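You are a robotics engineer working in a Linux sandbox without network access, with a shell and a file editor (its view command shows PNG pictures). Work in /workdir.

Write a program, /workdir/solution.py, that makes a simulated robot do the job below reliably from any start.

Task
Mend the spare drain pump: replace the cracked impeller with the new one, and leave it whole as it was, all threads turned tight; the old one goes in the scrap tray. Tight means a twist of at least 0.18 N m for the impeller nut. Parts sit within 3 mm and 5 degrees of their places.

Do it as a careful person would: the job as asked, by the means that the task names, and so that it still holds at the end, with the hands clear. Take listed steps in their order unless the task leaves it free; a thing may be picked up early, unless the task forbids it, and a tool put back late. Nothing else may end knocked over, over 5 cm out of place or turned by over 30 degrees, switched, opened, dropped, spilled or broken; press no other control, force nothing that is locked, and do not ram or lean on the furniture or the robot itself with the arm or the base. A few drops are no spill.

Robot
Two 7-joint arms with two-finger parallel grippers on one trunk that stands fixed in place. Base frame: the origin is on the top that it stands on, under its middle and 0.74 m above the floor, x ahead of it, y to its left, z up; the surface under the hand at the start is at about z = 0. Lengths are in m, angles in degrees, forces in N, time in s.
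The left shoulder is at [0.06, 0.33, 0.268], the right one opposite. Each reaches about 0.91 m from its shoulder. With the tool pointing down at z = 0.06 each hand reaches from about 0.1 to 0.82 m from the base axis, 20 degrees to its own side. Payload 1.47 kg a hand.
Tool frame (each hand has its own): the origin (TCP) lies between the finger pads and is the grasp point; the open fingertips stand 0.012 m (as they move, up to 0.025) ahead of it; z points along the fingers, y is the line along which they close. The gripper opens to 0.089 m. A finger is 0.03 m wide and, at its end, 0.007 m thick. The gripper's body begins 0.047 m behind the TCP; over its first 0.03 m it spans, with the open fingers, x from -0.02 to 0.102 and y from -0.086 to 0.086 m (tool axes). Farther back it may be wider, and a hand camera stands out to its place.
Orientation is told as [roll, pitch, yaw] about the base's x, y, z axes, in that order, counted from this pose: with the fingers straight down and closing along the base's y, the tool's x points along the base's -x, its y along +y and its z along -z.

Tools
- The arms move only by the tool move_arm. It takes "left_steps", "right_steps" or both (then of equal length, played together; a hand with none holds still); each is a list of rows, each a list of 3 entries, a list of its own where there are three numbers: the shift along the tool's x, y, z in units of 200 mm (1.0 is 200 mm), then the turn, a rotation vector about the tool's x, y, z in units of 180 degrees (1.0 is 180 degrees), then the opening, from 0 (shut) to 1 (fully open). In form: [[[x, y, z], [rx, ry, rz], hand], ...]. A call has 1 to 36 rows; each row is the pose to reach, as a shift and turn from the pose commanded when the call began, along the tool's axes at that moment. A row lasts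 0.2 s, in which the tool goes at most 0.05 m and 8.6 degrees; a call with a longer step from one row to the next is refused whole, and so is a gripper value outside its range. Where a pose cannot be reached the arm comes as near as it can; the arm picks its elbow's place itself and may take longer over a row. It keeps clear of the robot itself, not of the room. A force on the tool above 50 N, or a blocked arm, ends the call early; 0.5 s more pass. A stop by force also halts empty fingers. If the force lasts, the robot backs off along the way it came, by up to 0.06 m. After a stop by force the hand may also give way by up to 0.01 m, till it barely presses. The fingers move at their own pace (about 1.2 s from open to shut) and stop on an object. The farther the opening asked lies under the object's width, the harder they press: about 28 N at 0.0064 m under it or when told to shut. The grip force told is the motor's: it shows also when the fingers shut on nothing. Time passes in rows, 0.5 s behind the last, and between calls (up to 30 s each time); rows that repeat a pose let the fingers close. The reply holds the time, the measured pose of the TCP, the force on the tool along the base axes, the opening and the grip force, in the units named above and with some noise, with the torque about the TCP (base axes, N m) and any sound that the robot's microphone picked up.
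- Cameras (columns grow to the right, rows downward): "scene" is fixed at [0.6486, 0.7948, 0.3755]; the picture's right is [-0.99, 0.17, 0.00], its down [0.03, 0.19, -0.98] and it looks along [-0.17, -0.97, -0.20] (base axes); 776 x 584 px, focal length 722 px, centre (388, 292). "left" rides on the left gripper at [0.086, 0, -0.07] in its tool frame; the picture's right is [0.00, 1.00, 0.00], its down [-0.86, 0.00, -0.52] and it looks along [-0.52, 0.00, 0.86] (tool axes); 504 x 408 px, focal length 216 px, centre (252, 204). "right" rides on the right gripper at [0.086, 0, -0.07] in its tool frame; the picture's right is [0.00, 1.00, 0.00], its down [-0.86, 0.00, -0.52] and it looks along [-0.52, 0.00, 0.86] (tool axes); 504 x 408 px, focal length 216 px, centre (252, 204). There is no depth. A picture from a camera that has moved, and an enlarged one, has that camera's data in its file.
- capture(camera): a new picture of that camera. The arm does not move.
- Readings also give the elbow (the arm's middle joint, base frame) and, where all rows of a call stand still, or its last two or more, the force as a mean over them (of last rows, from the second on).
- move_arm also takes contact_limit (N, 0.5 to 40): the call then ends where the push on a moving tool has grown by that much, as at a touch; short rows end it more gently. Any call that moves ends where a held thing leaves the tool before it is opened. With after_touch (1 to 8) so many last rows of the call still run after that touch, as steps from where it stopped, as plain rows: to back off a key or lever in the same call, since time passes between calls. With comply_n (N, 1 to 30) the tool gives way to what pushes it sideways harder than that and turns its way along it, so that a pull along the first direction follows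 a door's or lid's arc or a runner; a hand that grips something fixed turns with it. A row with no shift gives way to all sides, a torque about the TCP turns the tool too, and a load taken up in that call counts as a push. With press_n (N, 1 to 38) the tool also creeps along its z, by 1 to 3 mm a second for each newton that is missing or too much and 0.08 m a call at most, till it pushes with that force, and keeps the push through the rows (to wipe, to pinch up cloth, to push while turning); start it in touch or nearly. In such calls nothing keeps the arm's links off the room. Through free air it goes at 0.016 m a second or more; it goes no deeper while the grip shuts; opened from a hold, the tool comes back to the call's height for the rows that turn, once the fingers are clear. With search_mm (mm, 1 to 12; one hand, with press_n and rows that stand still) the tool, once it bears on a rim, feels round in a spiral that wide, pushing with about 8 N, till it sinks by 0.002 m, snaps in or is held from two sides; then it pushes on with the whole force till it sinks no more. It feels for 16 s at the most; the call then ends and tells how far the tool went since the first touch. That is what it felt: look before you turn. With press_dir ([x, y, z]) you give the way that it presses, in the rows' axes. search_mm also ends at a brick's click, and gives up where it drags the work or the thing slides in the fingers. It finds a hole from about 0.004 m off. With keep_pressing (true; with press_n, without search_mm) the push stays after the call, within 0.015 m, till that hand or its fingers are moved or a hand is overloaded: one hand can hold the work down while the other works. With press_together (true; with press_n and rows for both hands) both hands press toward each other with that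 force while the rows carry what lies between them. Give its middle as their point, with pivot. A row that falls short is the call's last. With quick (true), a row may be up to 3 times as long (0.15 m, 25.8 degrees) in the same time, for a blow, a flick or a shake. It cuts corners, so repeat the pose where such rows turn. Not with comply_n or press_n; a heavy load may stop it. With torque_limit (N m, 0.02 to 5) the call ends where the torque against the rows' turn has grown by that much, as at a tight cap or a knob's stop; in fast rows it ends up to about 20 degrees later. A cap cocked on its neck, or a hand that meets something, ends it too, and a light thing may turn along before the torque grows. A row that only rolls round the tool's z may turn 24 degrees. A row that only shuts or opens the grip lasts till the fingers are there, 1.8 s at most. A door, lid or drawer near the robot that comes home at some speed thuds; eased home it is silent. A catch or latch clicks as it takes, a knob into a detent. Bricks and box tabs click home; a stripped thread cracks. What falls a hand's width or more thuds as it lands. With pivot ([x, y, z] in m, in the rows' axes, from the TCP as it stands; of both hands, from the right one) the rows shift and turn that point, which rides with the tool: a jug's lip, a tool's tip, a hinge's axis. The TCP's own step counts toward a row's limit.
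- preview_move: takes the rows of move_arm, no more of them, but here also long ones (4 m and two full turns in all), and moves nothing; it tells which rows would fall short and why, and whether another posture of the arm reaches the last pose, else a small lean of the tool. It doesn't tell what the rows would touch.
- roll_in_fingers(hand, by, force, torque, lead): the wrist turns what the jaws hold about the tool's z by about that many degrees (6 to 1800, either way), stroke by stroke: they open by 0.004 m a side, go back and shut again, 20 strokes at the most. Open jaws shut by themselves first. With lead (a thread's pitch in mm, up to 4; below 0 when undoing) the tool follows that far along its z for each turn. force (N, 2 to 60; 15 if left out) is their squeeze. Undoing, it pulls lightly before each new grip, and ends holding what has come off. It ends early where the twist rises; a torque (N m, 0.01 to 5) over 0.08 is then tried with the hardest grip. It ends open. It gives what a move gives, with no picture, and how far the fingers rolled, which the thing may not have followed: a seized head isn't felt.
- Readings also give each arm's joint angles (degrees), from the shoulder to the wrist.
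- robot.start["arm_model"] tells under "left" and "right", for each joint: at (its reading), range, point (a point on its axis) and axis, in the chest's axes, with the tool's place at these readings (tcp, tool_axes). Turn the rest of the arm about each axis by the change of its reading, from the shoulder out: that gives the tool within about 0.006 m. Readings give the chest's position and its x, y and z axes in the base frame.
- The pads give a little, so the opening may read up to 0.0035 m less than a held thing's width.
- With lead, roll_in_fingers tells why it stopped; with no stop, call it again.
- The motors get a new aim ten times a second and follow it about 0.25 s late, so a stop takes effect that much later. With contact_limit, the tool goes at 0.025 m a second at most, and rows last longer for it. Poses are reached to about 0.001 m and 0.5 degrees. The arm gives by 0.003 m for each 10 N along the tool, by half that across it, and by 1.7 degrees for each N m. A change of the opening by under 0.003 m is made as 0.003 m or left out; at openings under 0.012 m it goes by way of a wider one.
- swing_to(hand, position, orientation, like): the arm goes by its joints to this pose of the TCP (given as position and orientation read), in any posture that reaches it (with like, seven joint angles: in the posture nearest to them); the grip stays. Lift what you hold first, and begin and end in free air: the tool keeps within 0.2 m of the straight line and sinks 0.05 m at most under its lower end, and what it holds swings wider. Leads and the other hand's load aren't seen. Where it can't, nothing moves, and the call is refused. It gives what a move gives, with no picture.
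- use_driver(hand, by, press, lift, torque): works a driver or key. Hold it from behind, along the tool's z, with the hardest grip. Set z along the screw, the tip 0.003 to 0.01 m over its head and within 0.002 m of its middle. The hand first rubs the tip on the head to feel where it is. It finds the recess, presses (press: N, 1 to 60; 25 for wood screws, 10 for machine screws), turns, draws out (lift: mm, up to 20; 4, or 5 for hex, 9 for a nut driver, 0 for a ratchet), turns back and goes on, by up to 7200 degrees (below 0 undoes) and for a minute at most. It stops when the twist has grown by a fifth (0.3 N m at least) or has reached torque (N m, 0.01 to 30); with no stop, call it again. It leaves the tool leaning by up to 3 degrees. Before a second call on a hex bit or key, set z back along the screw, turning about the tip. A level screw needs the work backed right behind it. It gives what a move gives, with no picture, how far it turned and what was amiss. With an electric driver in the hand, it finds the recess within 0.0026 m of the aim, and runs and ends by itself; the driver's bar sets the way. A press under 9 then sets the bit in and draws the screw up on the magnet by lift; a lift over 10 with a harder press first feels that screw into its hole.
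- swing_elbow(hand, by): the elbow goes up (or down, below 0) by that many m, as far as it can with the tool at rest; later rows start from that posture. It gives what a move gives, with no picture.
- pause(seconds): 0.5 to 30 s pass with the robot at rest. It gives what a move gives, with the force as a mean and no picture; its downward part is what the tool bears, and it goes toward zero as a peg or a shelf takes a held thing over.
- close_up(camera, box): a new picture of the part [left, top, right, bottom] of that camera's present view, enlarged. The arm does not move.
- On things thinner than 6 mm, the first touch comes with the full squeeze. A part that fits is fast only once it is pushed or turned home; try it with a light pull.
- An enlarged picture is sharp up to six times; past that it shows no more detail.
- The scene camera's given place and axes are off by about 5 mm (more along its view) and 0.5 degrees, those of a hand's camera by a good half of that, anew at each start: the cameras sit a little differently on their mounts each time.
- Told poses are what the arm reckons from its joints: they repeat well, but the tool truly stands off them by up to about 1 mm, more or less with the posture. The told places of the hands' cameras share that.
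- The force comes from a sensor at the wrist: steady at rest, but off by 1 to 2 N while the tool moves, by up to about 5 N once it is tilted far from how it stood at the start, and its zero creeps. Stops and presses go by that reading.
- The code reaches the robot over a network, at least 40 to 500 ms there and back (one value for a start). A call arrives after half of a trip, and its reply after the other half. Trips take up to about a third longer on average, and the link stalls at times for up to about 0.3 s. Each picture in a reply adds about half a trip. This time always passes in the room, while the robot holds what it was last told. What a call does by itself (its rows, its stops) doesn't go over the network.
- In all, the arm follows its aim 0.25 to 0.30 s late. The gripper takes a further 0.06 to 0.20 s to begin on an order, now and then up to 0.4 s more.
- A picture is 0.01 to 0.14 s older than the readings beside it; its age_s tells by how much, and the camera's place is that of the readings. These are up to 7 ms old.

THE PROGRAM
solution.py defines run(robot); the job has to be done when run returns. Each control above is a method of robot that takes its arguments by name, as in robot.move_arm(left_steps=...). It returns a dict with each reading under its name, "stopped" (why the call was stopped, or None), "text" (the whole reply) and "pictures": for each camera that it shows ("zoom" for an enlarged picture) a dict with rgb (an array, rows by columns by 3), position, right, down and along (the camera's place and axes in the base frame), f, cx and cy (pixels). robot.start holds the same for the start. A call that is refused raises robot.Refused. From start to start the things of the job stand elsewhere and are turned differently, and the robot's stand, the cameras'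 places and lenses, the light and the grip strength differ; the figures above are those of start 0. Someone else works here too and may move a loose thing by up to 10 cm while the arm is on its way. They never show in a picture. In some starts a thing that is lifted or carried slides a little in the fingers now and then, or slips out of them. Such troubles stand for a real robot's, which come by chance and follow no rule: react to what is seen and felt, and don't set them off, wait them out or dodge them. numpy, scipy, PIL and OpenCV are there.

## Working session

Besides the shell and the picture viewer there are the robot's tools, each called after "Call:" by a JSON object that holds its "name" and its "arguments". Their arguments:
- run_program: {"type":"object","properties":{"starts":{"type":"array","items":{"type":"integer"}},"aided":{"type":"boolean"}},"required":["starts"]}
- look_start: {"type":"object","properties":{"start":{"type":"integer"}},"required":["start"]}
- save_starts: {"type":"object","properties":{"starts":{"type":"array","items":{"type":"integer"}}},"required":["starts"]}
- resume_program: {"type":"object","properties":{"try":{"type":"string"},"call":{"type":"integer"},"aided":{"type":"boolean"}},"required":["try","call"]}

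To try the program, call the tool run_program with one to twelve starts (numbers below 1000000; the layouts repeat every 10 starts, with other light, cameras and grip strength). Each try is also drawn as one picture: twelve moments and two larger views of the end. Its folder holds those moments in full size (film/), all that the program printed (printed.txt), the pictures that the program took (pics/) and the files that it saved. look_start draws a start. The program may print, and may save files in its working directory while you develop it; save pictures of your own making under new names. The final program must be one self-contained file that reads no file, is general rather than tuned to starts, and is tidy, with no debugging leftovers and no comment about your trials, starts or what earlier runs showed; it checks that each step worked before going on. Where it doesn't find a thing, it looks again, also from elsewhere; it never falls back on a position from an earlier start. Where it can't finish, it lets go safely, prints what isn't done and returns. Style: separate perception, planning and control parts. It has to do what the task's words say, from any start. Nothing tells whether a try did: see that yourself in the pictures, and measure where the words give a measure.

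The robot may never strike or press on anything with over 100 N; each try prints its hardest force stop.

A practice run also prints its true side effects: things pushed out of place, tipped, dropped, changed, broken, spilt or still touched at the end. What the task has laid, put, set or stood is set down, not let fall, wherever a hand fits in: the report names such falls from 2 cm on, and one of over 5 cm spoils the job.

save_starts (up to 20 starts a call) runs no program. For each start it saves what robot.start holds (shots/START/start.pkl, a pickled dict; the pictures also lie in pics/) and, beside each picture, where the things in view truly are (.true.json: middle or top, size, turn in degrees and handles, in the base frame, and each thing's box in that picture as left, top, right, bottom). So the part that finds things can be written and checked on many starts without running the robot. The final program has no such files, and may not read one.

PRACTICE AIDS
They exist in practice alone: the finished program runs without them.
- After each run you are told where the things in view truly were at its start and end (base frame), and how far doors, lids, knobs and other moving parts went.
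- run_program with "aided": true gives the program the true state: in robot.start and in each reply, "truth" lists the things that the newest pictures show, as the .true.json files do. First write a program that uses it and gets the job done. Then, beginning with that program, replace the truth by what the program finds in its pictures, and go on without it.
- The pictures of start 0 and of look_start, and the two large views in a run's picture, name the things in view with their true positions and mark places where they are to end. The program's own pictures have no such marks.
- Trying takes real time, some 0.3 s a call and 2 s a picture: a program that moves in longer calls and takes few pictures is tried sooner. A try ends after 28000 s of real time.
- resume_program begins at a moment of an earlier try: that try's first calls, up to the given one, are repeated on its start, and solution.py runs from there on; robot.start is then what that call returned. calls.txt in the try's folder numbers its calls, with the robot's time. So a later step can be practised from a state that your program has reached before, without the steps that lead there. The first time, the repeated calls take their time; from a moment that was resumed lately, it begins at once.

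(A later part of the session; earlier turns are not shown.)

```bash
cd /workdir && for n in 565 567 568 569 572 666 1000 1091; do sed -n ${n}p solution.py; done; tail -62 solution.py
```

```text
            UPTURNED_STRAINER: Outline([ring(0.0702, 0.048, 60), ring(0.0665, 0.048, 60), ring(0.0702, 0.017, 36)], [(0.0702, 0.017, 0.048)]),
            UPTURNED_NUT: Outline([ring(0.0033, 0.015, 24), ring(0.008, 0.015, 30), ring(0.0126, 0.0105, 30), ring(0.0126, 0.001, 24)], [(0.0126, 0.001, 0.0105)]),
            LYING_NUT: Outline([ring(0.0033, 0, 12), ring(0.008, 0, 24), ring(0.013, 0.0042, 36), ring(0.013, 0.0146, 36), ring(0.0033, 0.015, 12),
                                flank(0.013, 0.005, 0.014)], [(0.008, 0, 0.0042), (0.013, 0.0042, 0.0146)], turn("y", -90), [0.0095, 0, 0.013]),
                   PLATE: Outline([OUTLINES[PLATE].curve, TAB, shifted(OUTLINES[NUT].curve[:54], 0, 0, NUT.seat - PLATE.seat)], OUTLINES[PLATE].bodies)}
        return best_of(sweep(border, weights, partial(paleness, views), BENCH_MIDDLE, BENCH_SPAN, 0.007, np.arange(0.0, 360.0, 3.0), 1), 0.2)
        asides = [moved(start, *length * heading(angle), yaw=yaw) for length, angle, yaw in product((0.04, 0.1), range(0, 360, 45), (0, 30, -30))]
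        to_start, to_pump, to_helper = (np.linalg.norm(room[:, :2] - xy[:2], axis=1) for xy in (start, self.bench.pump, self.other_shoulder))
        turns = self.run_down_nut()
        self.leave_seated(NUT)
        if turns < 4:
            raise Trouble("the nut got tight too soon")

    def fit_plate(self):
        self.fit(PLATE)

    def fit_strainer(self):
        goal = self.bring(STRAINER)
        self.arm.heard = ""
        self.ease_in(goal)
        for push in (22, 30, 38):
            self.arm.go(self.arm.pose, *[0.0] * 5, press_n=push)
            if "snap" in self.arm.heard:
                break
        else:
            self.arm.go(moved(self.arm.pose, z=-46 * GIVE[2]), step=CREEP * 8)
        self.leave_seated(STRAINER)
        if "snap" not in self.arm.heard:
            raise Trouble("the strainer has not snapped home")

    def withdraw(self):
        """Put down whatever is still held, and take the hand up out of the way."""
        if self.hold and not self.attempt(lambda: self.hold and self.set_down(self.spots(self.hold))):
            place = self.hold.place_at(self.arm.pose) * [1, 1, 0, 1]
            self.lower(self.hold.pose_for(place))
            self.release(place)
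        if self.arm:
            self.arm.go(moved(self.arm.pose, z=max(CEILING - self.arm.pose[2], 0)), FULL_OPENING)

    def steps(self):
        return [("find the things", self.survey),
                ("find the pump's axis", self.sight_strainer),
                ("take off the strainer", self.strainer_off),
                ("find the plate's tab", self.sight_plate),
                ("take off the inlet plate", self.plate_off),
                ("take off the nut", self.nut_off),
                ("put the cracked impeller in the scrap tray", self.scrap_impeller),
                ("fit the new impeller", self.fit_impeller),
                ("tighten the nut", self.fit_nut),
                ("put back the inlet plate", self.fit_plate),
                ("put back the strainer", self.fit_strainer)]

    def attempt(self, step):
        """Try a step till it works; false if it won't. No fault may keep the hand from letting go at the end."""
        for _ in range(2 * TRIES):
            try:
                step()
                return True
            except Exception as trouble:
                print(f"Trouble: {trouble}.")
        return False


def run(robot):
    job = Job(robot)
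    steps = job.steps()
    while steps and job.attempt(steps[0][1]):
        steps.pop(0)
    job.attempt(job.withdraw)
    print("Not done: " + "; ".join(name for name, _ in steps) + "." if steps else "The pump is mended.")
```

```bash
cd /workdir; ls; wc -l solution.py; cat build.sh; awk 'length>140 {print FILENAME": "FNR": "length}' solution.py src/*.py
```

```text
acc.pkl
benches.pkl
build.sh
cal.py
cols.pkl
data.py
dev_drop.py
dev_eyes.py
dev_log.py
dev_t.py
dev_torture.py
dev_truth.py
e1.py
e2.py
e3.py
ed.py
exp.py
exp_tail.py
keep
kin.py
kin0.py
last.sh
lg.py
lib0.py
margins.py
mock.py
mounts.pkl
o0.txt
o1.txt
o10.txt
o12.txt
pics
pv.py
runs
sheet.py
shots
slips.py
solution.py
src
start0
states.pkl
t1.py
t10.py
t11.py
t12.py
t13.py
t14.py
t15.py
t16.py
t17.py
t18.py
t19.py
t2.py
t20.py
t21.py
t22.py
t23.py
t24.py
t25.py
t26.py
t27.py
t28.py
t29.py
t3.py
t30.py
t31.py
t32.py
t33.py
t34.py
t35.py
t36.py
t4.py
t40.py
t41.py
t42.py
t43.py
t44.py
t45.py
t46.py
t47.py
t48.py
t49.py
t5.py
t6.py
t7.py
t8.py
t9.py
tort.sh
util.py
1857 solution.py
#!/bin/bash
# build.sh log|final [extra dev file]
cd /workdir
S="src/a_common.py src/b1_core.py src/b2_eyes.py src/c_planning.py src/d_control.py src/e_job.py"
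case $1 in
log) cat $S dev_log.py dev_eyes.py $2 > solution.py;;
final) cat $S > solution.py;;
esac
python3 -m pyflakes solution.py 2>/dev/null; python3 -c "import solution"; wc -l solution.py
solution.py: 565: 142
solution.py: 567: 163
solution.py: 568: 147
solution.py: 569: 144
solution.py: 572: 152
solution.py: 666: 141
solution.py: 1000: 146
solution.py: 1091: 141
src/b2_eyes.py: 76: 142
src/b2_eyes.py: 78: 163
src/b2_eyes.py: 79: 147
src/b2_eyes.py: 80: 144
src/b2_eyes.py: 83: 152
src/b2_eyes.py: 177: 141
src/c_planning.py: 152: 146
src/c_planning.py: 243: 141
```

```bash
cd /workdir; sed -n 1,620p solution.py
```

```text
"""Replace the cracked impeller of the spare drain pump.

The strainer, the inlet plate and the nut are taken off and set aside, the old impeller goes into
the scrap tray, and the pump is built up again round the new one.

Lengths are in m and angles in degrees. A hand's pose is (x, y, z, yaw, lean): fingers down, turned
by yaw about the vertical and leant about the line along which they close. A thing's place is
(x, y, z, yaw): the middle of its underside and the way that it faces. If it leans, its tilts about
the base's x and y follow.
"""
from dataclasses import dataclass, field
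from functools import lru_cache, partial
from itertools import islice, product

import cv2
import numpy as np
from scipy.ndimage import uniform_filter1d
from scipy.spatial.transform import Rotation


# ======================================================================================
# Geometry, and the things of the job
# ======================================================================================

UP = np.array([0.0, 0.0, 1.0])
FINGERS_DOWN = np.diag([-1.0, 1.0, -1.0])
FULL_OPENING = 0.0887


class Trouble(Exception):
    """A step did not work."""


def wrap(angle, period=360.0):
    return (angle + period / 2) % period - period / 2


def heading(angle):
    return np.array([np.cos(np.radians(angle)), np.sin(np.radians(angle))])


def bearing(vector):
    return float(np.degrees(np.arctan2(vector[1], vector[0])))


def turn(axis, angle):
    return Rotation.from_euler(axis, angle, degrees=True).as_matrix()


def is_within(points, place, size, margin=0.0):
    """Whether points lie over the footprint of a box, grown by the margin."""
    inside = (points[..., :2] - place[:2]) @ turn("z", place[3])[:2, :2]
    return np.all(np.abs(inside) < np.array(size[:2]) / 2 + margin, axis=-1)


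def stance(place):
    """The axes of a thing at a place."""
    tilt = np.radians([*place[4:6], 0.0]) if len(place) > 4 else np.zeros(3)
    return Rotation.from_rotvec(tilt).as_matrix() @ turn("z", place[3])


def tilt_of(place):
    return float(np.linalg.norm(place[4:]))


def lean_against(place, axes):
    """By how much a hand with these axes leans against a thing, about its closing line."""
    upward = axes.T @ stance(place)[:, 2]
    return float(np.degrees(np.arctan2(upward[0], -upward[2])))


def tool_axes(pose, roll=0.0):
    return turn("z", pose[3]) @ FINGERS_DOWN @ turn("y", pose[4]) @ turn("z", roll)


def moved(pose, x=0.0, y=0.0, z=0.0, yaw=0.0):
    return np.asarray(pose) + [x, y, z, yaw, 0.0]


def backed(pose, distance):
    """The pose drawn back along the fingers."""
    return moved(pose, *(-distance * tool_axes(pose)[:, 2]))


def tip_reach(opening):
    """How far the fingertips stand ahead of the TCP: their links swing them out as they close."""
    link = 0.055
    return 0.0247 - link + np.sqrt(link ** 2 - ((opening - 0.018) / 2) ** 2)


@dataclass(frozen=True)
class Part:
    """A part, standing in one of the ways that it can."""
    name: str
    radius: float
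    height: float
    width: float            # of what it is held by
    boss: float             # the fingertips stay this high over its underside
    aside: float = 0.0      # it is held this far from its axis
    seat: float = 0.0       # height of its underside in the pump
    rim: float = 0.0        # thickness of its edge
    period: float = 360.0   # it fits again after this much of a turn
    fallen: "Part" = None   # if it stands wrongly: the same part, upright

    @property
    def upright(self):
        return self.fallen or self

    @property
    def ways(self):
        return [self, *(way for way in FALLEN if way.fallen is self)]

    @property
    def opening(self):
        return min(self.width + (0.012 if self.aside and self.width > 0.02 else 0.022), FULL_OPENING)

    def is_held_at(self, opening):
        return (0.35 * self.width if self.fallen else self.width - 0.004) < opening < self.width + 0.004


STRAINER = Part("strainer", 0.0705, 0.048, 0.038, 0.0345, seat=0.144, rim=0.031)
PLATE = Part("inlet plate", 0.058, 0.025, 0.044, 0.009, seat=0.142, rim=0.005)
NUT = Part("impeller nut", 0.013, 0.015, 0.026, 0.0035, seat=0.149)
OLD_IMPELLER = Part("cracked impeller", 0.040, 0.024, 0.026, 0.0163, seat=0.125, rim=0.015, period=180.0)
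NEW_IMPELLER = Part("new impeller", 0.040, 0.024, 0.026, 0.0163, seat=0.125, rim=0.015, period=180.0)

UPTURNED_STRAINER = Part("upturned strainer", 0.0705, 0.048, 0.005, 0.028, aside=0.068, fallen=STRAINER)
UPTURNED_PLATE = Part("upturned inlet plate", 0.058, 0.025, 0.047, 0.012, aside=0.034, fallen=PLATE)
UPTURNED_NUT = Part("upturned nut", 0.013, 0.015, 0.026, 0.0015, fallen=NUT)
LYING_NUT = Part("nut on its side", 0.013, 0.026, 0.026, 0.007, fallen=NUT)     # it faces the way of its underside
UPTURNED_OLD = Part("upturned cracked impeller", 0.040, 0.024, 0.080, 0.011, period=180.0, fallen=OLD_IMPELLER)
UPTURNED_NEW = Part("upturned new impeller", 0.040, 0.024, 0.080, 0.011, period=180.0, fallen=NEW_IMPELLER)
FALLEN = [UPTURNED_STRAINER, UPTURNED_PLATE, UPTURNED_NUT, LYING_NUT, UPTURNED_OLD, UPTURNED_NEW]

THREAD_PITCH = 0.001
TIGHT = 0.18          # N m
VANE_TOP = 0.139
CASING_TOP = 0.151
BOARD_SIZE = (0.180, 0.200, 0.012)
OUTLET = (0.106, -125.0, 0.150)     # its top: distance and bearing from the pump's axis, and height
TRAY_SIZE = (0.130, 0.150, 0.028)
TRAY_FLOOR = 0.004
LEAFLET_SIZE = (0.193, 0.420, 0.265)


@dataclass
class Hold:
    """How a part sits in the hand."""
    part: Part
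    offset: np.ndarray    # the middle of its underside, in the tool frame
    yaw: float            # its yaw less the hand's
    lean: float           # the hand's lean at which it is level

    @classmethod
    def of(cls, part, place, pose):
        axes = tool_axes(pose)
        return cls(part, axes.T @ (place[:3] - pose[:3]), place[3] - pose[3], lean_against(place, axes))

    def tipped(self):
        """For a fallen nut, the hold that stands it down so far leant that it topples towards upright; None if there is none."""
        if self.part is UPTURNED_NUT:
            lean = self.lean + np.copysign(72.0, 20.0 - self.lean)
        elif self.part is LYING_NUT and abs(wrap(self.yaw, 180.0)) < 25:
            lean = self.lean + np.copysign(42.0, heading(self.yaw)[0])
        else:
            return None
        before, after = (tool_axes([0, 0, 0, 0, angle]).T @ UP for angle in (self.lean, lean))
        offset = self.offset + (before * self.part.height - after * LYING_NUT.height) / 2
        return Hold(LYING_NUT, offset, 180.0 * (lean < self.lean), lean) if -25 < lean < 61 else None

    def pose_for(self, place):
        pose = np.array([0.0, 0.0, 0.0, place[3] - self.yaw, self.lean])
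        pose[:3] = place[:3] - tool_axes(pose) @ self.offset
        return pose

    def pose_at(self, point, yaw):
        return self.pose_for(np.append(point[:3], yaw + self.yaw))

    def is_square(self):
        """Whether it is level, and near the middle of the fingers."""
        return abs(self.lean) < 3.0 and abs(self.offset[0]) < 0.006

    def place_at(self, pose):
        return np.append(pose[:3] + tool_axes(pose) @ self.offset, pose[3] + self.yaw)


@dataclass
class Bench:
    """What is known of the workplace."""
    pump: np.ndarray = None       # faces the way of the notch in its casing
    tray: np.ndarray = None
    leaflet: np.ndarray = None
    room: np.ndarray = None       # (x, y, distance to the nearest thing or edge) over the bare top
    places: dict = field(default_factory=dict)

    def way_of(self, part):
        """The way in which a part stands, if its place is known."""
        return next((way for way in part.ways if way in self.places), None)

    def seat(self, part):
        return np.array([*self.pump[:2], part.seat, self.pump[3]])

    def is_seated(self, part):
        place = self.places.get(part)
        return place is not None and np.linalg.norm(place[:3] - self.seat(part)[:3]) + np.radians(tilt_of(place)) * part.radius / 2 < 0.004

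    def outlet(self):
        return self.pump[:2] + OUTLET[0] * heading(self.pump[3] + OUTLET[1])

    def in_pump(self, place):
        return np.linalg.norm(place[:2] - self.pump[:2]) < 0.1 and place[2] > 0.1

    def on_stud(self, place):
        return self.in_pump(place) and np.linalg.norm(place[:2] - self.pump[:2]) < 0.004

    def level_under(self, part, place):
        """The height at which a part would stand there."""
        if self.in_pump(place):
            return VANE_TOP if part.upright is NUT and not self.on_stud(place) else part.upright.seat
        if is_within(place, self.pump, BOARD_SIZE):
            return BOARD_SIZE[2]
        return TRAY_FLOOR if is_within(place, self.tray, TRAY_SIZE) else 0.0

    def in_tray(self, place):
        return is_within(place, self.tray, TRAY_SIZE, -0.03) and place[2] < 0.02


# ======================================================================================
# Perception: pictures, and outlines fitted to their edges
# ======================================================================================

def corners(*ranges):
    return np.array(list(product(*ranges)))


def hand_shapes(opening):
    """Convex pieces of the hand that its own camera sees, as points in the tool frame."""
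    tip, half = tip_reach(opening), opening / 2
    shapes = [corners((-0.03, 0.022), (-0.06, 0.06), (-0.049, -0.06))]
    for side in (-1, 1):
        finger = np.vstack([corners((-0.013, 0.013), (half + 0.0003, half + 0.008), (tip,)),
                            corners((-0.014, 0.014), (half + 0.0003, half + 0.013), (tip - 0.05,))])
        link = np.vstack([corners((-0.013, 0.013), (half + 0.002, half + 0.02), (tip - 0.036,)),
                          corners((-0.013, 0.013), (0.02 + half / 2, 0.036 + half), (-0.055,))])
        shapes += [finger * [1, side, 1], link * [1, side, 1]]
    return shapes


class View:
    """A picture with its camera. The mount is how far the camera truly stands off its told place."""

    def __init__(self, picture, side, frame, opening, mount):
        self.side, self.frame = side, frame
        self.rgb = np.asarray(picture["rgb"], np.float32)
        self.f, self.centre = float(picture["f"]), np.array([picture["cx"], picture["cy"]], float) - 0.5
        self.told = np.array(picture["position"], float), np.array([picture[k] for k in ("right", "down", "along")], float)
        self.position, self.axes = self.camera(mount)
        self.clear = np.ones(self.rgb.shape[:2], np.float32)
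        self.fields = {}
        for shape in hand_shapes(opening):
            self.hide(frame[0] + shape @ frame[1].T)

    def camera(self, mount):
        position, axes = self.told
        return position + mount[:3] @ axes, Rotation.from_rotvec(mount[3:]).as_matrix() @ axes

    def project(self, points, mount=None):
        position, axes = (self.position, self.axes) if mount is None else self.camera(mount)
        seen = (points - position) @ axes.T
        return self.centre + self.f * seen[..., :2] / np.maximum(seen[..., 2:], 0.004)

    def hide(self, points):
        """Leave a convex thing out of account, as far as it lies ahead of the camera."""
        depth = (points - self.position) @ self.axes[2] - 0.01
        ahead = depth > 0
        share = depth[ahead, None] / (depth[ahead, None] - depth[~ahead])
        cuts = points[ahead, None] + share[..., None] * (points[~ahead] - points[ahead, None])
        if ahead.any():
            pixels = self.project(np.vstack([points[ahead], cuts.reshape(-1, 3)]))
            cv2.fillConvexPoly(self.clear, cv2.convexHull(np.clip(pixels, -30000, 30000).astype(np.int32)), 0.0)
            self.fields.clear()

    def pixel_size(self, point):
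        return np.linalg.norm(point[:3] - self.position) / self.f

    @staticmethod
    def sample(image, pixels):
        """The image's values at the pixels; nought outside it."""
        flat = pixels.reshape(-1, 2).astype(np.float32)
        padded = np.resize(flat, (len(flat) // 1024 + 1, 1024, 2))
        values = cv2.remap(image, padded, None, cv2.INTER_LINEAR).reshape(-1, *image.shape[2:])
        return values[:len(flat)].reshape(pixels.shape[:-1] + image.shape[2:])

    def colours(self, points):
        """(log of red over green, log of green over blue, log of green) at the points; NaN where they don't show."""
        pixels = self.project(points)
        red, green, blue = np.moveaxis(np.log(self.sample(self.rgb, pixels) + 8), -1, 0)
        shown = self.sample(self.clear, pixels) > 0.99
        return np.where(shown[..., None], np.stack([red - green, green - blue, green], axis=-1), np.nan)

    def edges(self, blur):
        """For each pixel, how clear an edge there is (0 to 1) and twice the angle of its normal, as a vector."""
        if blur not in self.fields:
            smooth = cv2.GaussianBlur(np.log(self.rgb + 15), (0, 0), blur)
            slope = cv2.Sobel(smooth, cv2.CV_32F, 1, 0, ksize=1) + 1j * cv2.Sobel(smooth, cv2.CV_32F, 0, 1, ksize=1)
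            power = (np.abs(slope) ** 2).sum(axis=2)
            around = cv2.GaussianBlur(np.minimum(power, 30 * np.median(power)), (0, 0), 2 * blur)
            field = (slope ** 2).sum(axis=2) / (power + around + 2 * np.median(power) + 1e-6) * self.clear
            self.fields[blur] = np.dstack([field.real, field.imag]).astype(np.float32)
        return self.fields[blur]

    def edges_on(self, points, blur):
        """The edges as they would lie on a level plane through the points: complex numbers, by the base's axes."""
        pixels = self.project(points)
        field = self.sample(self.edges(blur), pixels)
        field = field[..., 0] + 1j * field[..., 1]
        normal = np.sqrt(field)
        rays = points - self.position
        depth = rays @ self.axes[2]
        across = normal.real[..., None] * self.axes[0, :2] + normal.imag[..., None] * self.axes[1, :2]
        tilt = (normal.real * (rays @ self.axes[0]) + normal.imag * (rays @ self.axes[1])) / np.maximum(depth, 0.004)
        level = (across - tilt[..., None] * self.axes[2, :2]) @ [1, 1j]
        return np.abs(field) * level ** 2 / (np.abs(level) ** 2 + 1e-12) * (depth > 0.004)

    def find_edges(self, pixels, normals, reach):
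        """Along each normal, the offset of the likeliest edge within reach, and how clear it is (0 to 1)."""
        scale = max(1, round(reach / 4))
        if ("smooth", scale) not in self.fields:
            smooth = cv2.GaussianBlur(self.rgb, (0, 0), 0.8 * scale)
            self.fields["smooth", scale] = smooth, np.median(np.linalg.norm(smooth[scale:] - smooth[:-scale], axis=2))
        smooth, grain = self.fields["smooth", scale]
        offsets = scale * np.arange(-np.ceil(2 * reach / scale) - 2, np.ceil(2 * reach / scale) + 3) / 2
        grid = pixels[:, None, None] + offsets[:, None, None] * normals[:, None, None] \
            + scale * np.array([-2.0, 0.0, 2.0])[:, None] * (normals[:, ::-1] * [1, -1])[:, None, None]
        profile = self.sample(smooth, grid).mean(axis=2)
< truncated lines 336-360 >
...eading(a)), high), 6) for a in range(0, 360, 12)])


def oblong(x, y, z, count, inset=0.0):
    """The sides of a level rectangle, less a piece at each corner."""
    return np.vstack([line((s * x / 2, inset - y / 2, z), (s * x / 2, y / 2 - inset, z), count) for s in (-1, 1)]
                     + [line((inset - x / 2, s * y / 2, z), (x / 2 - inset, s * y / 2, z), count) for s in (-1, 1)])


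def shifted(curve, x, y=0.0, z=0.0):
    return curve + [x, y, z, 0, 0, 0]


def turned(curve, angle):
    return (curve.reshape(-1, 3) @ turn("z", angle).T).reshape(-1, 6)


class Outline:
    """The edges of a thing, and the round bodies (radius, low, high) that may hide some of them.

    Both are given in the thing's own frame, which may be laid over by axes and origin."""

    def __init__(self, curves, bodies=(), axes=np.eye(3), origin=np.zeros(3)):
        self.own, self.bodies, self.axes, self.origin = np.vstack(curves), bodies, axes, origin
        self.on_flank = self.own[:, 5] > 0.9
        self.curve = shifted((self.own.reshape(-1, 3) @ axes.T).reshape(-1, 6), *origin)

    def at(self, place):
        axes = stance(place)
        return place[:3] + self.curve[:, :3] @ axes.T, self.curve[:, 3:] @ axes.T

    def unhidden(self, place, view):
        points = self.own[:, :3]
        rays = ((view.position - place[:3]) @ stance(place) - self.origin) @ self.axes - points
        nearest = -(points[:, :2] * rays[:, :2]).sum(axis=1) / (rays[:, :2] ** 2).sum(axis=1)
        shown = ~self.on_flank | (np.abs(nearest) * np.linalg.norm(rays[:, :2], axis=1) < 0.105 * np.linalg.norm(points[:, :2], axis=1))
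        for radius, low, high in self.bodies:
            span = np.sort((np.array([[low + 0.0005], [high - 0.0005]]) - points[:, 2]) / rays[:, 2], axis=0)
            share = np.clip(nearest, np.maximum(span[0], 0), span[1])
            shown &= (span[1] < 0) | (np.linalg.norm(points[:, :2] + share[:, None] * rays[:, :2], axis=1) > radius - 0.0001)
        return shown

    def cast(self, place, view):
        """The edges that show at a place, cast along the lines of sight on a level plane through their middle."""
        points, ways = (rows[self.unhidden(place, view)] for rows in self.at(place))
        rays = np.array([points, points + 1e-4 * ways]) - view.position
        flat, ahead = view.position + rays * rays[0, :, 2].mean() / rays[..., 2:]
        return Outline([np.hstack([flat - place[:3], (ahead - flat) / np.linalg.norm(ahead - flat, axis=1, keepdims=True)])])

    def match(self, place, view, reach):
        """For the points that show: their numbers, the edge pixels found for them, the normals there, and weights."""
        points, ways = self.at(place)
        pixels = view.project(points)
        normals = (view.project(points + 1e-4 * ways) - pixels)[:, ::-1] * [1, -1]
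        normals /= np.linalg.norm(normals, axis=1, keepdims=True) + 1e-12
        offsets, clearness, seen = view.find_edges(pixels, normals, reach)
        shown = np.flatnonzero(seen & self.unhidden(place, view))
        return shown, (pixels + offsets[:, None] * normals)[shown], normals[shown], clearness[shown]

    def misses(self, place, view, match, mount=None):
        shown, pixels, normals, _ = match
        return ((view.project(self.at(place)[0][shown], mount) - pixels) * normals).sum(axis=1)

    def support(self, place, view):
        """How well the edges that show lie on edges of the picture, from 0 to 1."""
        match = self.match(place, view, 3.0)
        slack = max(1.0, 0.0003 / view.pixel_size(place))
        agreed = match[3] * np.exp(-(self.misses(place, view, match) / slack) ** 2 / 2)
        return float(agreed.sum() / max(len(agreed), 0.35 * np.sum(~self.on_flank)))

    def fit(self, view, guess, spread, reach):
        """The place near the guess at which the outline lies best on the edges; spread is how far it may be off."""
        free = np.flatnonzero(spread)

        def placed(steps):
            return guess + np.bincount(free, steps * spread[free], len(guess))

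        steps = np.zeros(len(free))
        for span in np.geomspace(max(3.0, reach / view.pixel_size(guess)), 2.0, 5):
            match = self.match(placed(steps), view, span)
            steps = solve(lambda steps: self.misses(placed(steps), view, match) / (0.5 * span), steps, match[3])
        return placed(steps)

    def vote(self, views, guess, spread, reach):
        """Let each view find the outline near the guess; gives the support of the better half, and their mean place."""
        fits = [self.fit(view, guess, spread, reach) for view in views]
        supports = np.array([self.support(place, view) for place, view in zip(fits, views)])
        return np.sort(supports)[len(views) // 2:][-4:].mean(), np.average(fits, axis=0, weights=supports ** 4 + 1e-9)

    def candidates(self, views, middle, span, cell, yaws, count, tilts=((),)):
        """The places on a level grid round the middle at which the outline meets most edges."""
        def edges(points):
            return sum(view.edges_on(points, max(1.0, round(0.9 * cell / view.pixel_size(middle)))) for view in views)

        weights = ((self.curve[:, 3:5] @ [1j, -1]) ** 2).astype(np.complex64)
        return [place for _, place in sweep(self.curve[:, :3], weights, edges, middle, span, cell, yaws, count, tilts)]


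def sweep(points, weights, field, middle, span, cell, yaws, count, tilts=((),)):
    """Slide, turn and tilt the points over a level grid; gives the highest weighted sums of the field at them, with their places.

    Complex weights and values stand for edges, by twice the angle of their normal."""
    counts = np.round(np.broadcast_to(span, 2) / cell).astype(int)
    rim = int(np.linalg.norm(points, axis=1).max() / cell) + 2
    axes = [middle[k] + cell * np.arange(-counts[k] - rim, counts[k] + rim + 1) for k in (0, 1)]
    grid = np.stack(np.meshgrid(*axes, [middle[2]], indexing="ij"), axis=-1)[:, :, 0]
    layer = lru_cache(None)(lambda level: field(grid + UP * level * cell))
    stances = np.array([[yaw, *tilt] for yaw, tilt in product(yaws, tilts)])
    scores = np.zeros((len(stances), *(2 * counts + 1)), np.float32)
    for score, angles in zip(scores, stances):
        spin = np.exp(-2j * np.radians(angles[0])) if np.iscomplexobj(weights) else 1.0
        cells = np.round(points @ stance([0, 0, 0, *angles]).T / cell).astype(int) + [rim, rim, 0]
        for (i, j, level), weight in zip(cells.tolist(), np.conj(weights) * spin):
            score += (weight * layer(level)[i:i + score.shape[0], j:j + score.shape[1]]).real
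    inner, best, found = grid[rim:-rim, rim:-rim], scores.max(axis=0), []
    while len(found) < count and best.max() > 0:
        at = np.unravel_index(best.argmax(), best.shape)
        found.append((best[at], np.append(inner[at], stances[scores[:, at[0], at[1]].argmax()])))
        best[np.linalg.norm(inner - inner[at], axis=2) < 4 * cell] = 0
    return found


def solve(misses, steps, weights):
    """Robust least squares: the steps, each expected within about 1 of nought, that make the misses least."""
    for _ in range(3):
        now = misses(steps)
        slopes = np.column_stack([misses(steps + 1e-3 * unit) - now for unit in np.eye(len(steps))]) / 1e-3
        weighted = slopes.T * (0.3 * weights / (1 + now ** 2) ** 2)
        steps = steps - np.linalg.solve(weighted @ slopes + np.eye(len(steps)), weighted @ now + steps)
    return steps


# ======================================================================================
# Perception: the things of the job
# ======================================================================================

def vane_edges():
    rows, winding = [], 2300.0      # degrees for each m of radius
    for radius, side in product(np.linspace(0.018, 0.036, 5), (-1, 1)):
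        angle = 90 + winding * (radius - 0.0384)
        course = angle + np.degrees(np.arctan(radius * np.radians(winding)))
        rows.append([*(radius * heading(angle) + side * 0.0014 * heading(course + 90)), 0.015, *heading(course), 0.0])
    return np.vstack([turned(np.array(rows), angle) for angle in range(0, 360, 60)])


def column_points(place, radius, height):
    return place[:3] + np.vstack([ring(radius, z, 12)[:, :3] for z in (0, height)])


def leaflet_sheet(margin, count=12):
    """Points round the leaflet's slanting sheet, so far outside its edges."""
    depth, length, height = LEAFLET_SIZE
    foot, top = np.array([depth / 2, 0, 0]), np.array([-0.054, 0, height])
    slope = np.linalg.norm(top - foot)
    return (foot + top) / 2 + oblong(slope + 2 * margin, length + 2 * margin, 0, count)[:, :2] @ [(top - foot) / slope, [0, 1, 0]]


def mean_colours(views, points):
    colours = np.array([view.colours(points) for view in views])
    return np.nansum(colours, axis=0) / np.maximum(np.isfinite(colours).sum(axis=0), 1e-9)


def paleness(views, points):
    return np.clip(mean_colours(views, points) @ PALE, 3.8, 5.2)


def yellow_spots(view, middle, span, cell, count):
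    """The places round the middle at which something as small as the nut is yellower than what shows round it."""
    def yellowness(points):
        return np.clip(np.nan_to_num(view.colours(points) @ YELLOW), 0.15, 0.5)

    points = np.vstack([ring(radius, 0.011, 12)[:, :3] for radius in (0.004, 0.010, 0.02, 0.025)])
    return sweep(points, np.repeat([1.0, -1.0], 24) / 24, yellowness, middle, span, cell, [0.0], count)


def bright_lines(views, grid):
    """For each point of a grid, how clearly it lies on or beside a thin, bright line (0 to 1)."""
    total = count = 0.0
    for view in views:
        light = view.colours(grid)[..., 2].astype(np.float32)
        lines = cv2.morphologyEx(np.nan_to_num(light, nan=9.0), cv2.MORPH_TOPHAT, np.ones((5, 5)))
        total = total + cv2.GaussianBlur(cv2.dilate(np.minimum(lines / 0.25, 1) * np.isfinite(light), np.ones((3, 3))), (0, 0), 0.8)
        count = count + np.isfinite(light)
    return total / np.maximum(count, min(len(views), 3))


def best_bearing(views, middle, distance, hue):
    """The bearing from the middle at which the colour has most of a hue, and how much that is."""
    angles = np.arange(0.0, 360.0, 1.5)
    amounts = mean_colours(views, middle[:3] + distance * np.column_stack([*heading(angles), 0 * angles])) @ hue
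    amounts = uniform_filter1d(amounts, 11, mode="wrap")
    return angles[amounts.argmax()], amounts.max()


RED, YELLOW, BLUE, PALE = np.array([[1.0, -0.8, 0.0], [-1.0, 1.0, 0.0], [-1.0, -1.0, 0.0], [-1.5, -2.5, 1.0]])
SHADE_FREE = np.array([[4.0, 4.0, 1.0], [4.0, -4.0, 0.0]]).T     # two measures of a colour that shadows hardly change

TAB = shifted(oblong(0.0105, 0.0204, 0.0052, 5, 0.001), 0.0598)
HUB_HOLE = oblong(0.0084, 0.0124, 0.0243, 7, 0.0008)
IMPELLER_OUTLINE = Outline([ring(0.040, 0.004), ring(0.0129, 0.0237, 30), vane_edges(), HUB_HOLE], [(0.0129, 0, 0.0237)])
DISC_OUTLINE = Outline([ring(0.040, 0.024), ring(0.040, 0.020, 30), HUB_HOLE], [(0.040, 0.020, 0.024)])
OUTLINES = {STRAINER: Outline([ring(0.0702, 0.0311, 72), ring(0.0192, 0.0477, 36), ring(0.0201, 0.0328, 24)], [(0.020, 0.031, 0.0477)]),
            PLATE: Outline([ring(0.0576, 0.005, 60), ring(0.0177, 0.0252, 36), ring(0.0215, 0.0251, 24)], [(0.022, 0, 0.025)]),
            NUT: Outline([ring(0.0033, 0.0151, 24), ring(0.0121, 0.0151, 30), ring(0.0128, 0.014, 30)]),
            OLD_IMPELLER: IMPELLER_OUTLINE, NEW_IMPELLER: IMPELLER_OUTLINE,
            UPTURNED_STRAINER: Outline([ring(0.0702, 0.048, 60), ring(0.0665, 0.048, 60), ring(0.0702, 0.017, 36)], [(0.0702, 0.017, 0.048)]),
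            UPTURNED_PLATE: Outline([ring(0.0576, 0.025, 60), ring(0.0177, 0.025, 48), ring(0.0576, 0.020, 36)], [(0.0576, 0.020, 0.025)]),
            UPTURNED_NUT: Outline([ring(0.0033, 0.015, 24), ring(0.008, 0.015, 30), ring(0.0126, 0.0105, 30), ring(0.0126, 0.001, 24)], [(0.0126, 0.001, 0.0105)]),
            LYING_NUT: Outline([ring(0.0033, 0, 12), ring(0.008, 0, 24), ring(0.013, 0.0042, 36), ring(0.013, 0.0146, 36), ring(0.0033, 0.015, 12),
                                flank(0.013, 0.005, 0.014)], [(0.008, 0, 0.0042), (0.013, 0.0042, 0.0146)], turn("y", -90), [0.0095, 0, 0.013]),
            UPTURNED_OLD: DISC_OUTLINE, UPTURNED_NEW: DISC_OUTLINE}
SEATED_OUTLINES = {STRAINER: OUTLINES[STRAINER],
                   PLATE: Outline([OUTLINES[PLATE].curve, TAB, shifted(OUTLINES[NUT].curve[:54], 0, 0, NUT.seat - PLATE.seat)], OUTLINES[PLATE].bodies)}
BOARD_OUTLINE = Outline([oblong(*BOARD_SIZE, 16)], [(0.07, 0.02, 0.17)])
TRAY_OUTLINE = Outline([oblong(*np.subtract(TRAY_SIZE, [wall, wall, 0]), 14, 0.012) for wall in (0.0, 0.005)])
BENCH_MIDDLE, BENCH_SPAN = np.array([0.34, 0.0, 0.0]), (0.46, 0.6)
MOUNT_SPREAD = np.array([0.003, 0.003, 0.003, 0.005, 0.005, 0.005])
LOOSE = np.array([0.003, 0.003, 0.005, 3.0, 3.0, 3.0])
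LEVEL = [(0.0, 0.0)]
LEANING = [tuple(tilt * heading(angle)) for tilt, step in ((13, 60), (26, 30)) for angle in range(0, 360, step)]
LIKELY, CERTAIN = 0.5, 0.65
ROUGH = np.array([0.005, 0.005, 0.002, 4.0])


def has_colour_of(part, place, views):
    """In the shade, where the light comes off the top, all colours turn warmer."""
    radius, z = (0.0115, 0.006) if part.upright is NUT else (0.65 * part.radius, (part.height if part.fallen else part.boss) / 2)
    inside = place[:3] + ring(radius, z, 36)[:, :3] @ stance(place).T
    if part is LYING_NUT:
        inside = 0.75 * OUTLINES[part].at(place)[0] + 0.25 * (place[:3] + UP * part.radius)
    colours = np.concatenate([view.colours(inside) for view in views])
    if np.isnan(colours).all():
        return False
    red, yellow, light = np.nanmedian(colours, axis=0)
    shade = max(4.2 - light, 0.0)
    is_grey = max(abs(red), abs(yellow)) < 0.28 + 0.25 * shade
    return {STRAINER: is_grey and light < 5.25,
            PLATE: is_grey,
            NUT: np.nanpercentile(colours @ YELLOW, 30 if part is LYING_NUT else 85) > 0.31,
            OLD_IMPELLER: red - yellow / 2 > 0.06 + 0.03 * shade,
            NEW_IMPELLER: red - yellow / 2 < 0.08 + 0.05 * shade and yellow > 0.0}[part.upright]


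def tab_bearing(place, view):
    """The way that the inlet plate's red tab points, if all of it shows."""
    angles = np.arange(0.0, 360.0, 0.5)
    redness = view.colours(place[:3] + ring(0.0612, 0.0026, len(angles))[:, :3] @ stance(place).T) @ RED
    middle = angles[uniform_filter1d(np.nan_to_num(redness), 38, mode="wrap").argmax()]
    offsets = wrap(angles - middle)
    near = np.abs(offsets) < 20
    tab = offsets[near & (redness > max(0.2, 0.5 * np.nanmedian(np.append(redness[np.abs(offsets) < 6], 0))))]
    if len(tab) < 30 or len(tab) > 64 or np.isnan(redness[(offsets > tab.min() - 2) & (offsets < tab.max() + 2)]).any():
        return None
    return place[3] + wrap(middle + tab.mean())


class Eyes:
    """Finds the things in the hand cameras' pictures, and notes them on the bench."""

    def __init__(self, bench):
        self.bench = bench
```

```bash
cd /workdir; sed -n 620,850p solution.py
```

```text
        self.bench = bench
        self.mounts = {side: np.zeros(6) for side in ("left", "right")}
        self.sightings = []

    def view(self, picture, side, frame, opening):
        return View(picture, side, frame, opening, self.mounts[side])

    # ---- the workplace

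    def survey(self, views):
        """Find what the job needs; false if some of it does not show."""
        bench = self.bench
        bench.pump = self.find_pump(views)
        if bench.pump is None:
            return False
        bench.leaflet = self.find_leaflet(views)
        for view in views:
            self.hide_furniture(view)
        bench.tray = best_of(self.trays(views, BENCH_MIDDLE, BENCH_SPAN), 0.25)
        outline = OUTLINES[NEW_IMPELLER]
        votes = [outline.vote(views, place, ROUGH, 0.005)
                 for place in outline.candidates(views, BENCH_MIDDLE, BENCH_SPAN, 0.003, np.arange(0.0, 60.0, 10.0), 6)]
        impeller = best_of([vote for vote in votes if has_colour_of(NEW_IMPELLER, vote[1], views)], 0.5)
        if bench.tray is None or impeller is None:
            return False
        bench.places[NEW_IMPELLER] = impeller * [1, 1, 0, 1]
        bench.room = self.find_room(views)
        return True

    def find_pump(self, views):
        """The strainer gives its axis, and the blue outlet the way that it faces."""
        outline, votes = OUTLINES[STRAINER], []
        for place in outline.candidates(views, BENCH_MIDDLE + UP * STRAINER.seat, BENCH_SPAN, 0.005, [0.0], 4):
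            support, place = outline.vote(views, place, ROUGH, 0.008)
            angle, blueness = best_bearing(views, [*place[:2], OUTLET[2]], OUTLET[0], BLUE)
            votes.append((support * (blueness > 0.04), np.array([*place[:2], 0.0, angle - OUTLET[1]])))
        pump = best_of(votes, 0.4)
        if pump is not None:
            turns = [BOARD_OUTLINE.vote(views, pump + [0, 0, 0, angle], ROUGH, 0.006) for angle in (-10, -5, 0, 5, 10, 15)]
            pump[3] = best_of(turns, -1.0)[3]
        return pump

    def find_leaflet(self, views):
        """Its paper is paler than what shows round it."""
        border = np.vstack([leaflet_sheet(-0.008), leaflet_sheet(0.012)])
        weights = np.repeat([2.0, -2.0], len(border) // 2) / len(border)
        return best_of(sweep(border, weights, partial(paleness, views), BENCH_MIDDLE, BENCH_SPAN, 0.007, np.arange(0.0, 360.0, 3.0), 1), 0.2)

    def hide_pump(self, view):
        pump = self.bench.pump
        view.hide(column_points(pump, 0.075, 0.176))
        view.hide(np.vstack([column_points(np.append(xy, 0.11), 0.017, OUTLET[2] - 0.11) for xy in (pump[:2], self.bench.outlet())]))

    def hide_furniture(self, view, margin=0.008):
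        self.hide_pump(view)
        if self.bench.leaflet is not None:
            view.hide(self.bench.leaflet[:3] + leaflet_sheet(margin, 30) @ turn("z", self.bench.leaflet[3]).T)

    @staticmethod
    def trays(views, middle, span):
        """Where the tray may stand: its rim is a thin, bright line."""
        rings = [oblong(0.128 + margin, 0.148 + margin, TRAY_SIZE[2], 14, 0.004)[:, :3] for margin in (0, 0.03, -0.06)]
        weights = np.repeat([1.0, -0.5, -0.5], len(rings[0])) / len(rings[0])
        return sweep(np.vstack(rings), weights, partial(bright_lines, views), middle, span, 0.0025, np.arange(0.0, 180.0, 2.5), 4)

    def find_tray(self, view):
        """See, from above its known place, where the tray stands by now."""
        self.hide_furniture(view)
        guesses = [self.bench.tray] + [place for score, place in self.trays([view], self.bench.tray, 0.12) if score > 0.2]
        self.bench.tray = best_of([TRAY_OUTLINE.vote([view], guess, ROUGH * [1, 1, 0, 1], 0.003) for guess in guesses], -1.0)

    def find_room(self, views):
        """The bare top is what looks like the top round the tray and the new impeller, and what lies under the impeller."""
        cell = 0.005
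        axes = [BENCH_MIDDLE[k] + np.arange(-BENCH_SPAN[k], BENCH_SPAN[k], cell) for k in (0, 1)]
        grid = np.stack(np.meshgrid(*axes, [0.0], indexing="ij"), axis=-1)[:, :, 0]
        known = np.vstack([self.bench.tray[:3] + ring(0.12, 0)[:, :3], self.bench.places[NEW_IMPELLER][:3] + ring(0.06, 0)[:, :3]])
        votes = np.zeros(grid.shape[:2])
        for side in self.mounts:
            own = [view for view in views if view.side == side]
            usual = np.nanmedian(np.vstack([view.colours(known) for view in own] + [[0.05, 0.04, 4.6]]) @ SHADE_FREE, axis=0)
            for view in own:
                unlike = np.abs(view.colours(grid) @ SHADE_FREE - usual).max(axis=2)
                votes += 1.0 * (unlike < 0.5) - 0.7 * (unlike > 0.5)
        votes[np.linalg.norm(grid - self.bench.places[NEW_IMPELLER][:3], axis=2) < NEW_IMPELLER.radius + 0.025] = 1
        for place, size in ((self.bench.tray, TRAY_SIZE), (self.bench.pump, BOARD_SIZE)):
            votes[is_within(grid, place, size)] = 0
        bare = cv2.medianBlur((votes > 0).astype(np.uint8), 3)
        room = cell * cv2.distanceTransform(np.pad(bare, 1), cv2.DIST_L2, 5)[1:-1, 1:-1]
        return np.dstack([grid[..., :2], room])[::3, ::3].reshape(-1, 3)

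    # ---- the parts

    def sight_pump(self, part, views):
        """From views all round a seated part, work out the pump's axis and where the camera truly stands."""
        pump, outline, side = self.bench.pump, SEATED_OUTLINES[part], views[0].side
        place = self.bench.seat(part)
        if part is PLATE:
            place[3] = best_bearing(views, place + [0, 0, 0.005, 0], 0.06, RED)[0]
        sightings = list(self.sightings)
        for view in views:
            fit = best_of(self.fits_near(part, view, place, 0.02, (0, -0.005, 0.005, -0.01, 0.01)), 0.38)
            if fit is not None:
                fit = outline.fit(view, np.append(fit[:3], self.facing(part, fit, view)), LOOSE[:4], 0.002)
                sightings.append((part, view, outline.match(fit, view, 2.0)))
        if len(sightings) < len(self.sightings) + 3:
            raise Trouble(f"the {part.name} can't be made out on the pump")

        def misses(steps, scale):
            mount, shift = steps[:6] * MOUNT_SPREAD, steps[6:] * [0.01, 0.01, 3.0, 0.01, 0.01]
            places = {part: place + [*shift[:2], 0, shift[2] * (part is PLATE)]}
            other = np.array([*pump[:2] + shift[3:], STRAINER.seat, pump[3]])
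            return np.concatenate([SEATED_OUTLINES[seen].misses(places.get(seen, other), view, match, mount) / scale
                                   for seen, view, match in sightings])

        steps, weights = np.zeros(11), np.concatenate([match[3] for _, _, match in sightings])
        for scale in (30.0, 8.0, 3.0, 1.5):
            steps = solve(partial(misses, scale=scale), steps, weights)
        self.sightings, self.mounts[side] = sightings, steps[:6] * MOUNT_SPREAD
        pump += [*0.01 * steps[6:8], 0, (wrap(place[3] - pump[3]) + 3.0 * steps[8]) * (part is PLATE)]
        self.bench.places.update({inner: self.bench.seat(inner) for inner, at in self.bench.places.items() if self.bench.in_pump(at)})

    def settle(self, part, view, start):
        """(support, place with its tilts) for a part near a start. It must have its colour, and can't be sunk in the top or the pump."""
        outline = OUTLINES[part]
        place = outline.fit(view, start, LOOSE * [1, 1, 1, 2, 0, 0] if part is LYING_NUT else LOOSE, part.radius / 15)
        slack = 0.003 + 0.025 * np.linalg.norm(place[:3] - view.position)
        if not self.bench.in_pump(place):
            sunk = place[2] - np.radians(tilt_of(place)) * part.radius / (3 if part.fallen else 1) < -slack
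        elif part.upright is NUT:
            sunk = place[2] < NUT.seat - 0.003 and np.linalg.norm(place[:2] - self.bench.pump[:2]) < 0.016
        else:
            sunk = place[2] < part.upright.seat - slack
        return outline.support(place, view) * (not sunk and has_colour_of(part, place, [view])), place

    def fits_near(self, part, view, guess, span, rises, turns=90.0, tilts=LEVEL):
        """The fits of a part within span of a guess, and at one of the rises above it."""
        outline, fits = OUTLINES[part], []
        yaws = guess[3] + (np.zeros(1) if part.period == 360 else np.arange(-turns, turns, 4.0 if tilts is LEVEL else 10.0))
        cell = max(part.radius / 50, 0.0005, 1.2 * view.pixel_size(guess))
        for rise in rises[::3] if part is LYING_NUT else rises:
            middle = guess[:3] + UP * rise
            if part is LYING_NUT:
                starts = [place + [0, 0, 0, yaw, 0, 0] for yaw in range(0, 360, 12)
                          for place in outline.cast(np.append(middle, yaw), view).candidates([view], middle, span, cell, [0.0], 2, LEVEL)]
            else:
                starts = outline.candidates([view], middle, span, cell, yaws, 2, tilts)
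            fits += [self.settle(part, view, start) for start in starts]
            if best_of(fits, CERTAIN) is not None:
                break
        return fits

    def leaning_fits(self, part, view, guess, fits):
        """Try a part at all tilts, then nudge the best fit about while that betters it."""
        fits = fits + self.fits_near(part, view, guess, 0.018, (0.008, 0.018, 0.028, -0.002), tilts=LEANING)
        for _ in range(3):
            best = best_of(fits, 0.3)
            if best is not None:
                sight = best[:3] - view.position
                fits += [self.settle(part, view, best + [*share * sight, 0, *np.multiply(tilt, 0.5)])
                         for share in (0, -0.03, 0.03) for tilt in LEVEL + LEANING[:6]]
        return fits

    def suspects(self, part, view):
        """Where in a whole view a part may lie, in the pump or round it; the likeliest first."""
        def votes(middle, span, count):
            if part is NUT:
                return [(3 * score, place) for score, place in yellow_spots(view, middle, span, 0.004, count) if score > 0.03]
            found = []
            for way in part.ways:
                yaws = np.zeros(1) if way.period == 360 or way.fallen else np.arange(0.0, 60.0, 10.0)
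                for place in OUTLINES[way].candidates([view], middle, span, 0.003, yaws, count, LEVEL):
                    support, place = OUTLINES[way].vote([view], place, np.append(ROUGH, [5.0, 5.0]), 0.007)
                    if support > 0.25 and has_colour_of(way, place, [view]):
                        found.append((support, place))
            return found

        found = [vote for level in (part.seat, CASING_TOP + 0.004) for vote in votes(self.bench.pump[:3] + UP * level, 0.07, 1)]
        self.hide_furniture(view, -0.03)
        for other, place in self.bench.places.items() if part is not NUT else ():
            view.hide(column_points(place, other.radius, other.height / 2))
        found += votes(BENCH_MIDDLE + UP * 0.003, BENCH_SPAN, 12)
        places = []
        for _, place in sorted(found, key=lambda vote: -vote[0]):
            if all(np.linalg.norm(place[:3] - other[:3]) > 0.012 for other in places):
                places.append(place[:4])
        return places

    def measure(self, ways, view, guess):
        """From a close-up of a part near a guess: (support, (the way in which it stands, its exact place))."""
        if guess[2] < 0.1:
            self.hide_pump(view)
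        fits = {way: self.fits_near(way, view, guess, 0.018, (0, 0.006, -0.006, 0.012, 0.018, 0.025, -0.012)) for way in ways}
        if best_of(sum(fits.values(), []), CERTAIN) is None:
            fits.update({way: self.leaning_fits(way, view, guess, fits[way]) for way in ways if way is not LYING_NUT})
        votes = [(support - 0.003 * max(tilt_of(place) - 3, 0), way, place) for way in ways for support, place in fits[way]]
        support, part, place = max(votes, key=lambda vote: vote[0], default=(0.0, ways[0], guess))
        sight, level = place[:3] - view.position, self.bench.level_under(part, place)
        if abs(place[2] - level) < (0.035 if part is LYING_NUT else 0.023) * np.linalg.norm(sight) and tilt_of(place) < 4.0:
            place = np.append(place[:3] + sight * (level - place[2]) / sight[2], place[3])
            place = OUTLINES[part].fit(view, place, ROUGH * [1, 1, 0, 1], 0.001)
        return support, (part, np.array([*place[:3], self.facing(part, place, view), *place[4:]]))

    def in_hand(self, hold, view):
        """How the part sits in the fingers now; it may have slid along them, and swung between them."""
        position, axes = view.frame
        part, yaw = hold.part, bearing(axes[:, 1]) - 90
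        guess = np.append(position + axes @ hold.offset, yaw + hold.yaw)
        place = best_of(self.fits_near(part, view, guess, 0.006, (0, -0.004, -0.008, -0.012), 20.0), 0.38)
        if place is None or np.linalg.norm(place[:3] - guess[:3]) > 0.016:
            return None
        lean = lean_against(place, axes)
        if abs(lean - hold.lean) < 3.0:
            lean, place = hold.lean, OUTLINES[part].fit(view, place[:4], LOOSE[:4], 0.001)
        offset = axes.T @ (place[:3] - position) * [1, 0, 1]
        if abs(offset[0] - hold.offset[0]) < 0.002:
            offset[0] = (offset[0] + hold.offset[0]) / 2
        return Hold(part, offset, self.facing(part, place, view) - yaw, lean)

    @staticmethod
    def facing(part, place, view):
        angle = tab_bearing(place, view) if part is PLATE else None
        return place[3] if angle is None else angle


def best_of(votes, least):
    """What has the most support, if that is enough."""
    support, choice = max(votes, key=lambda vote: vote[0], default=(0.0, None))
    return choice if support > least else None
```

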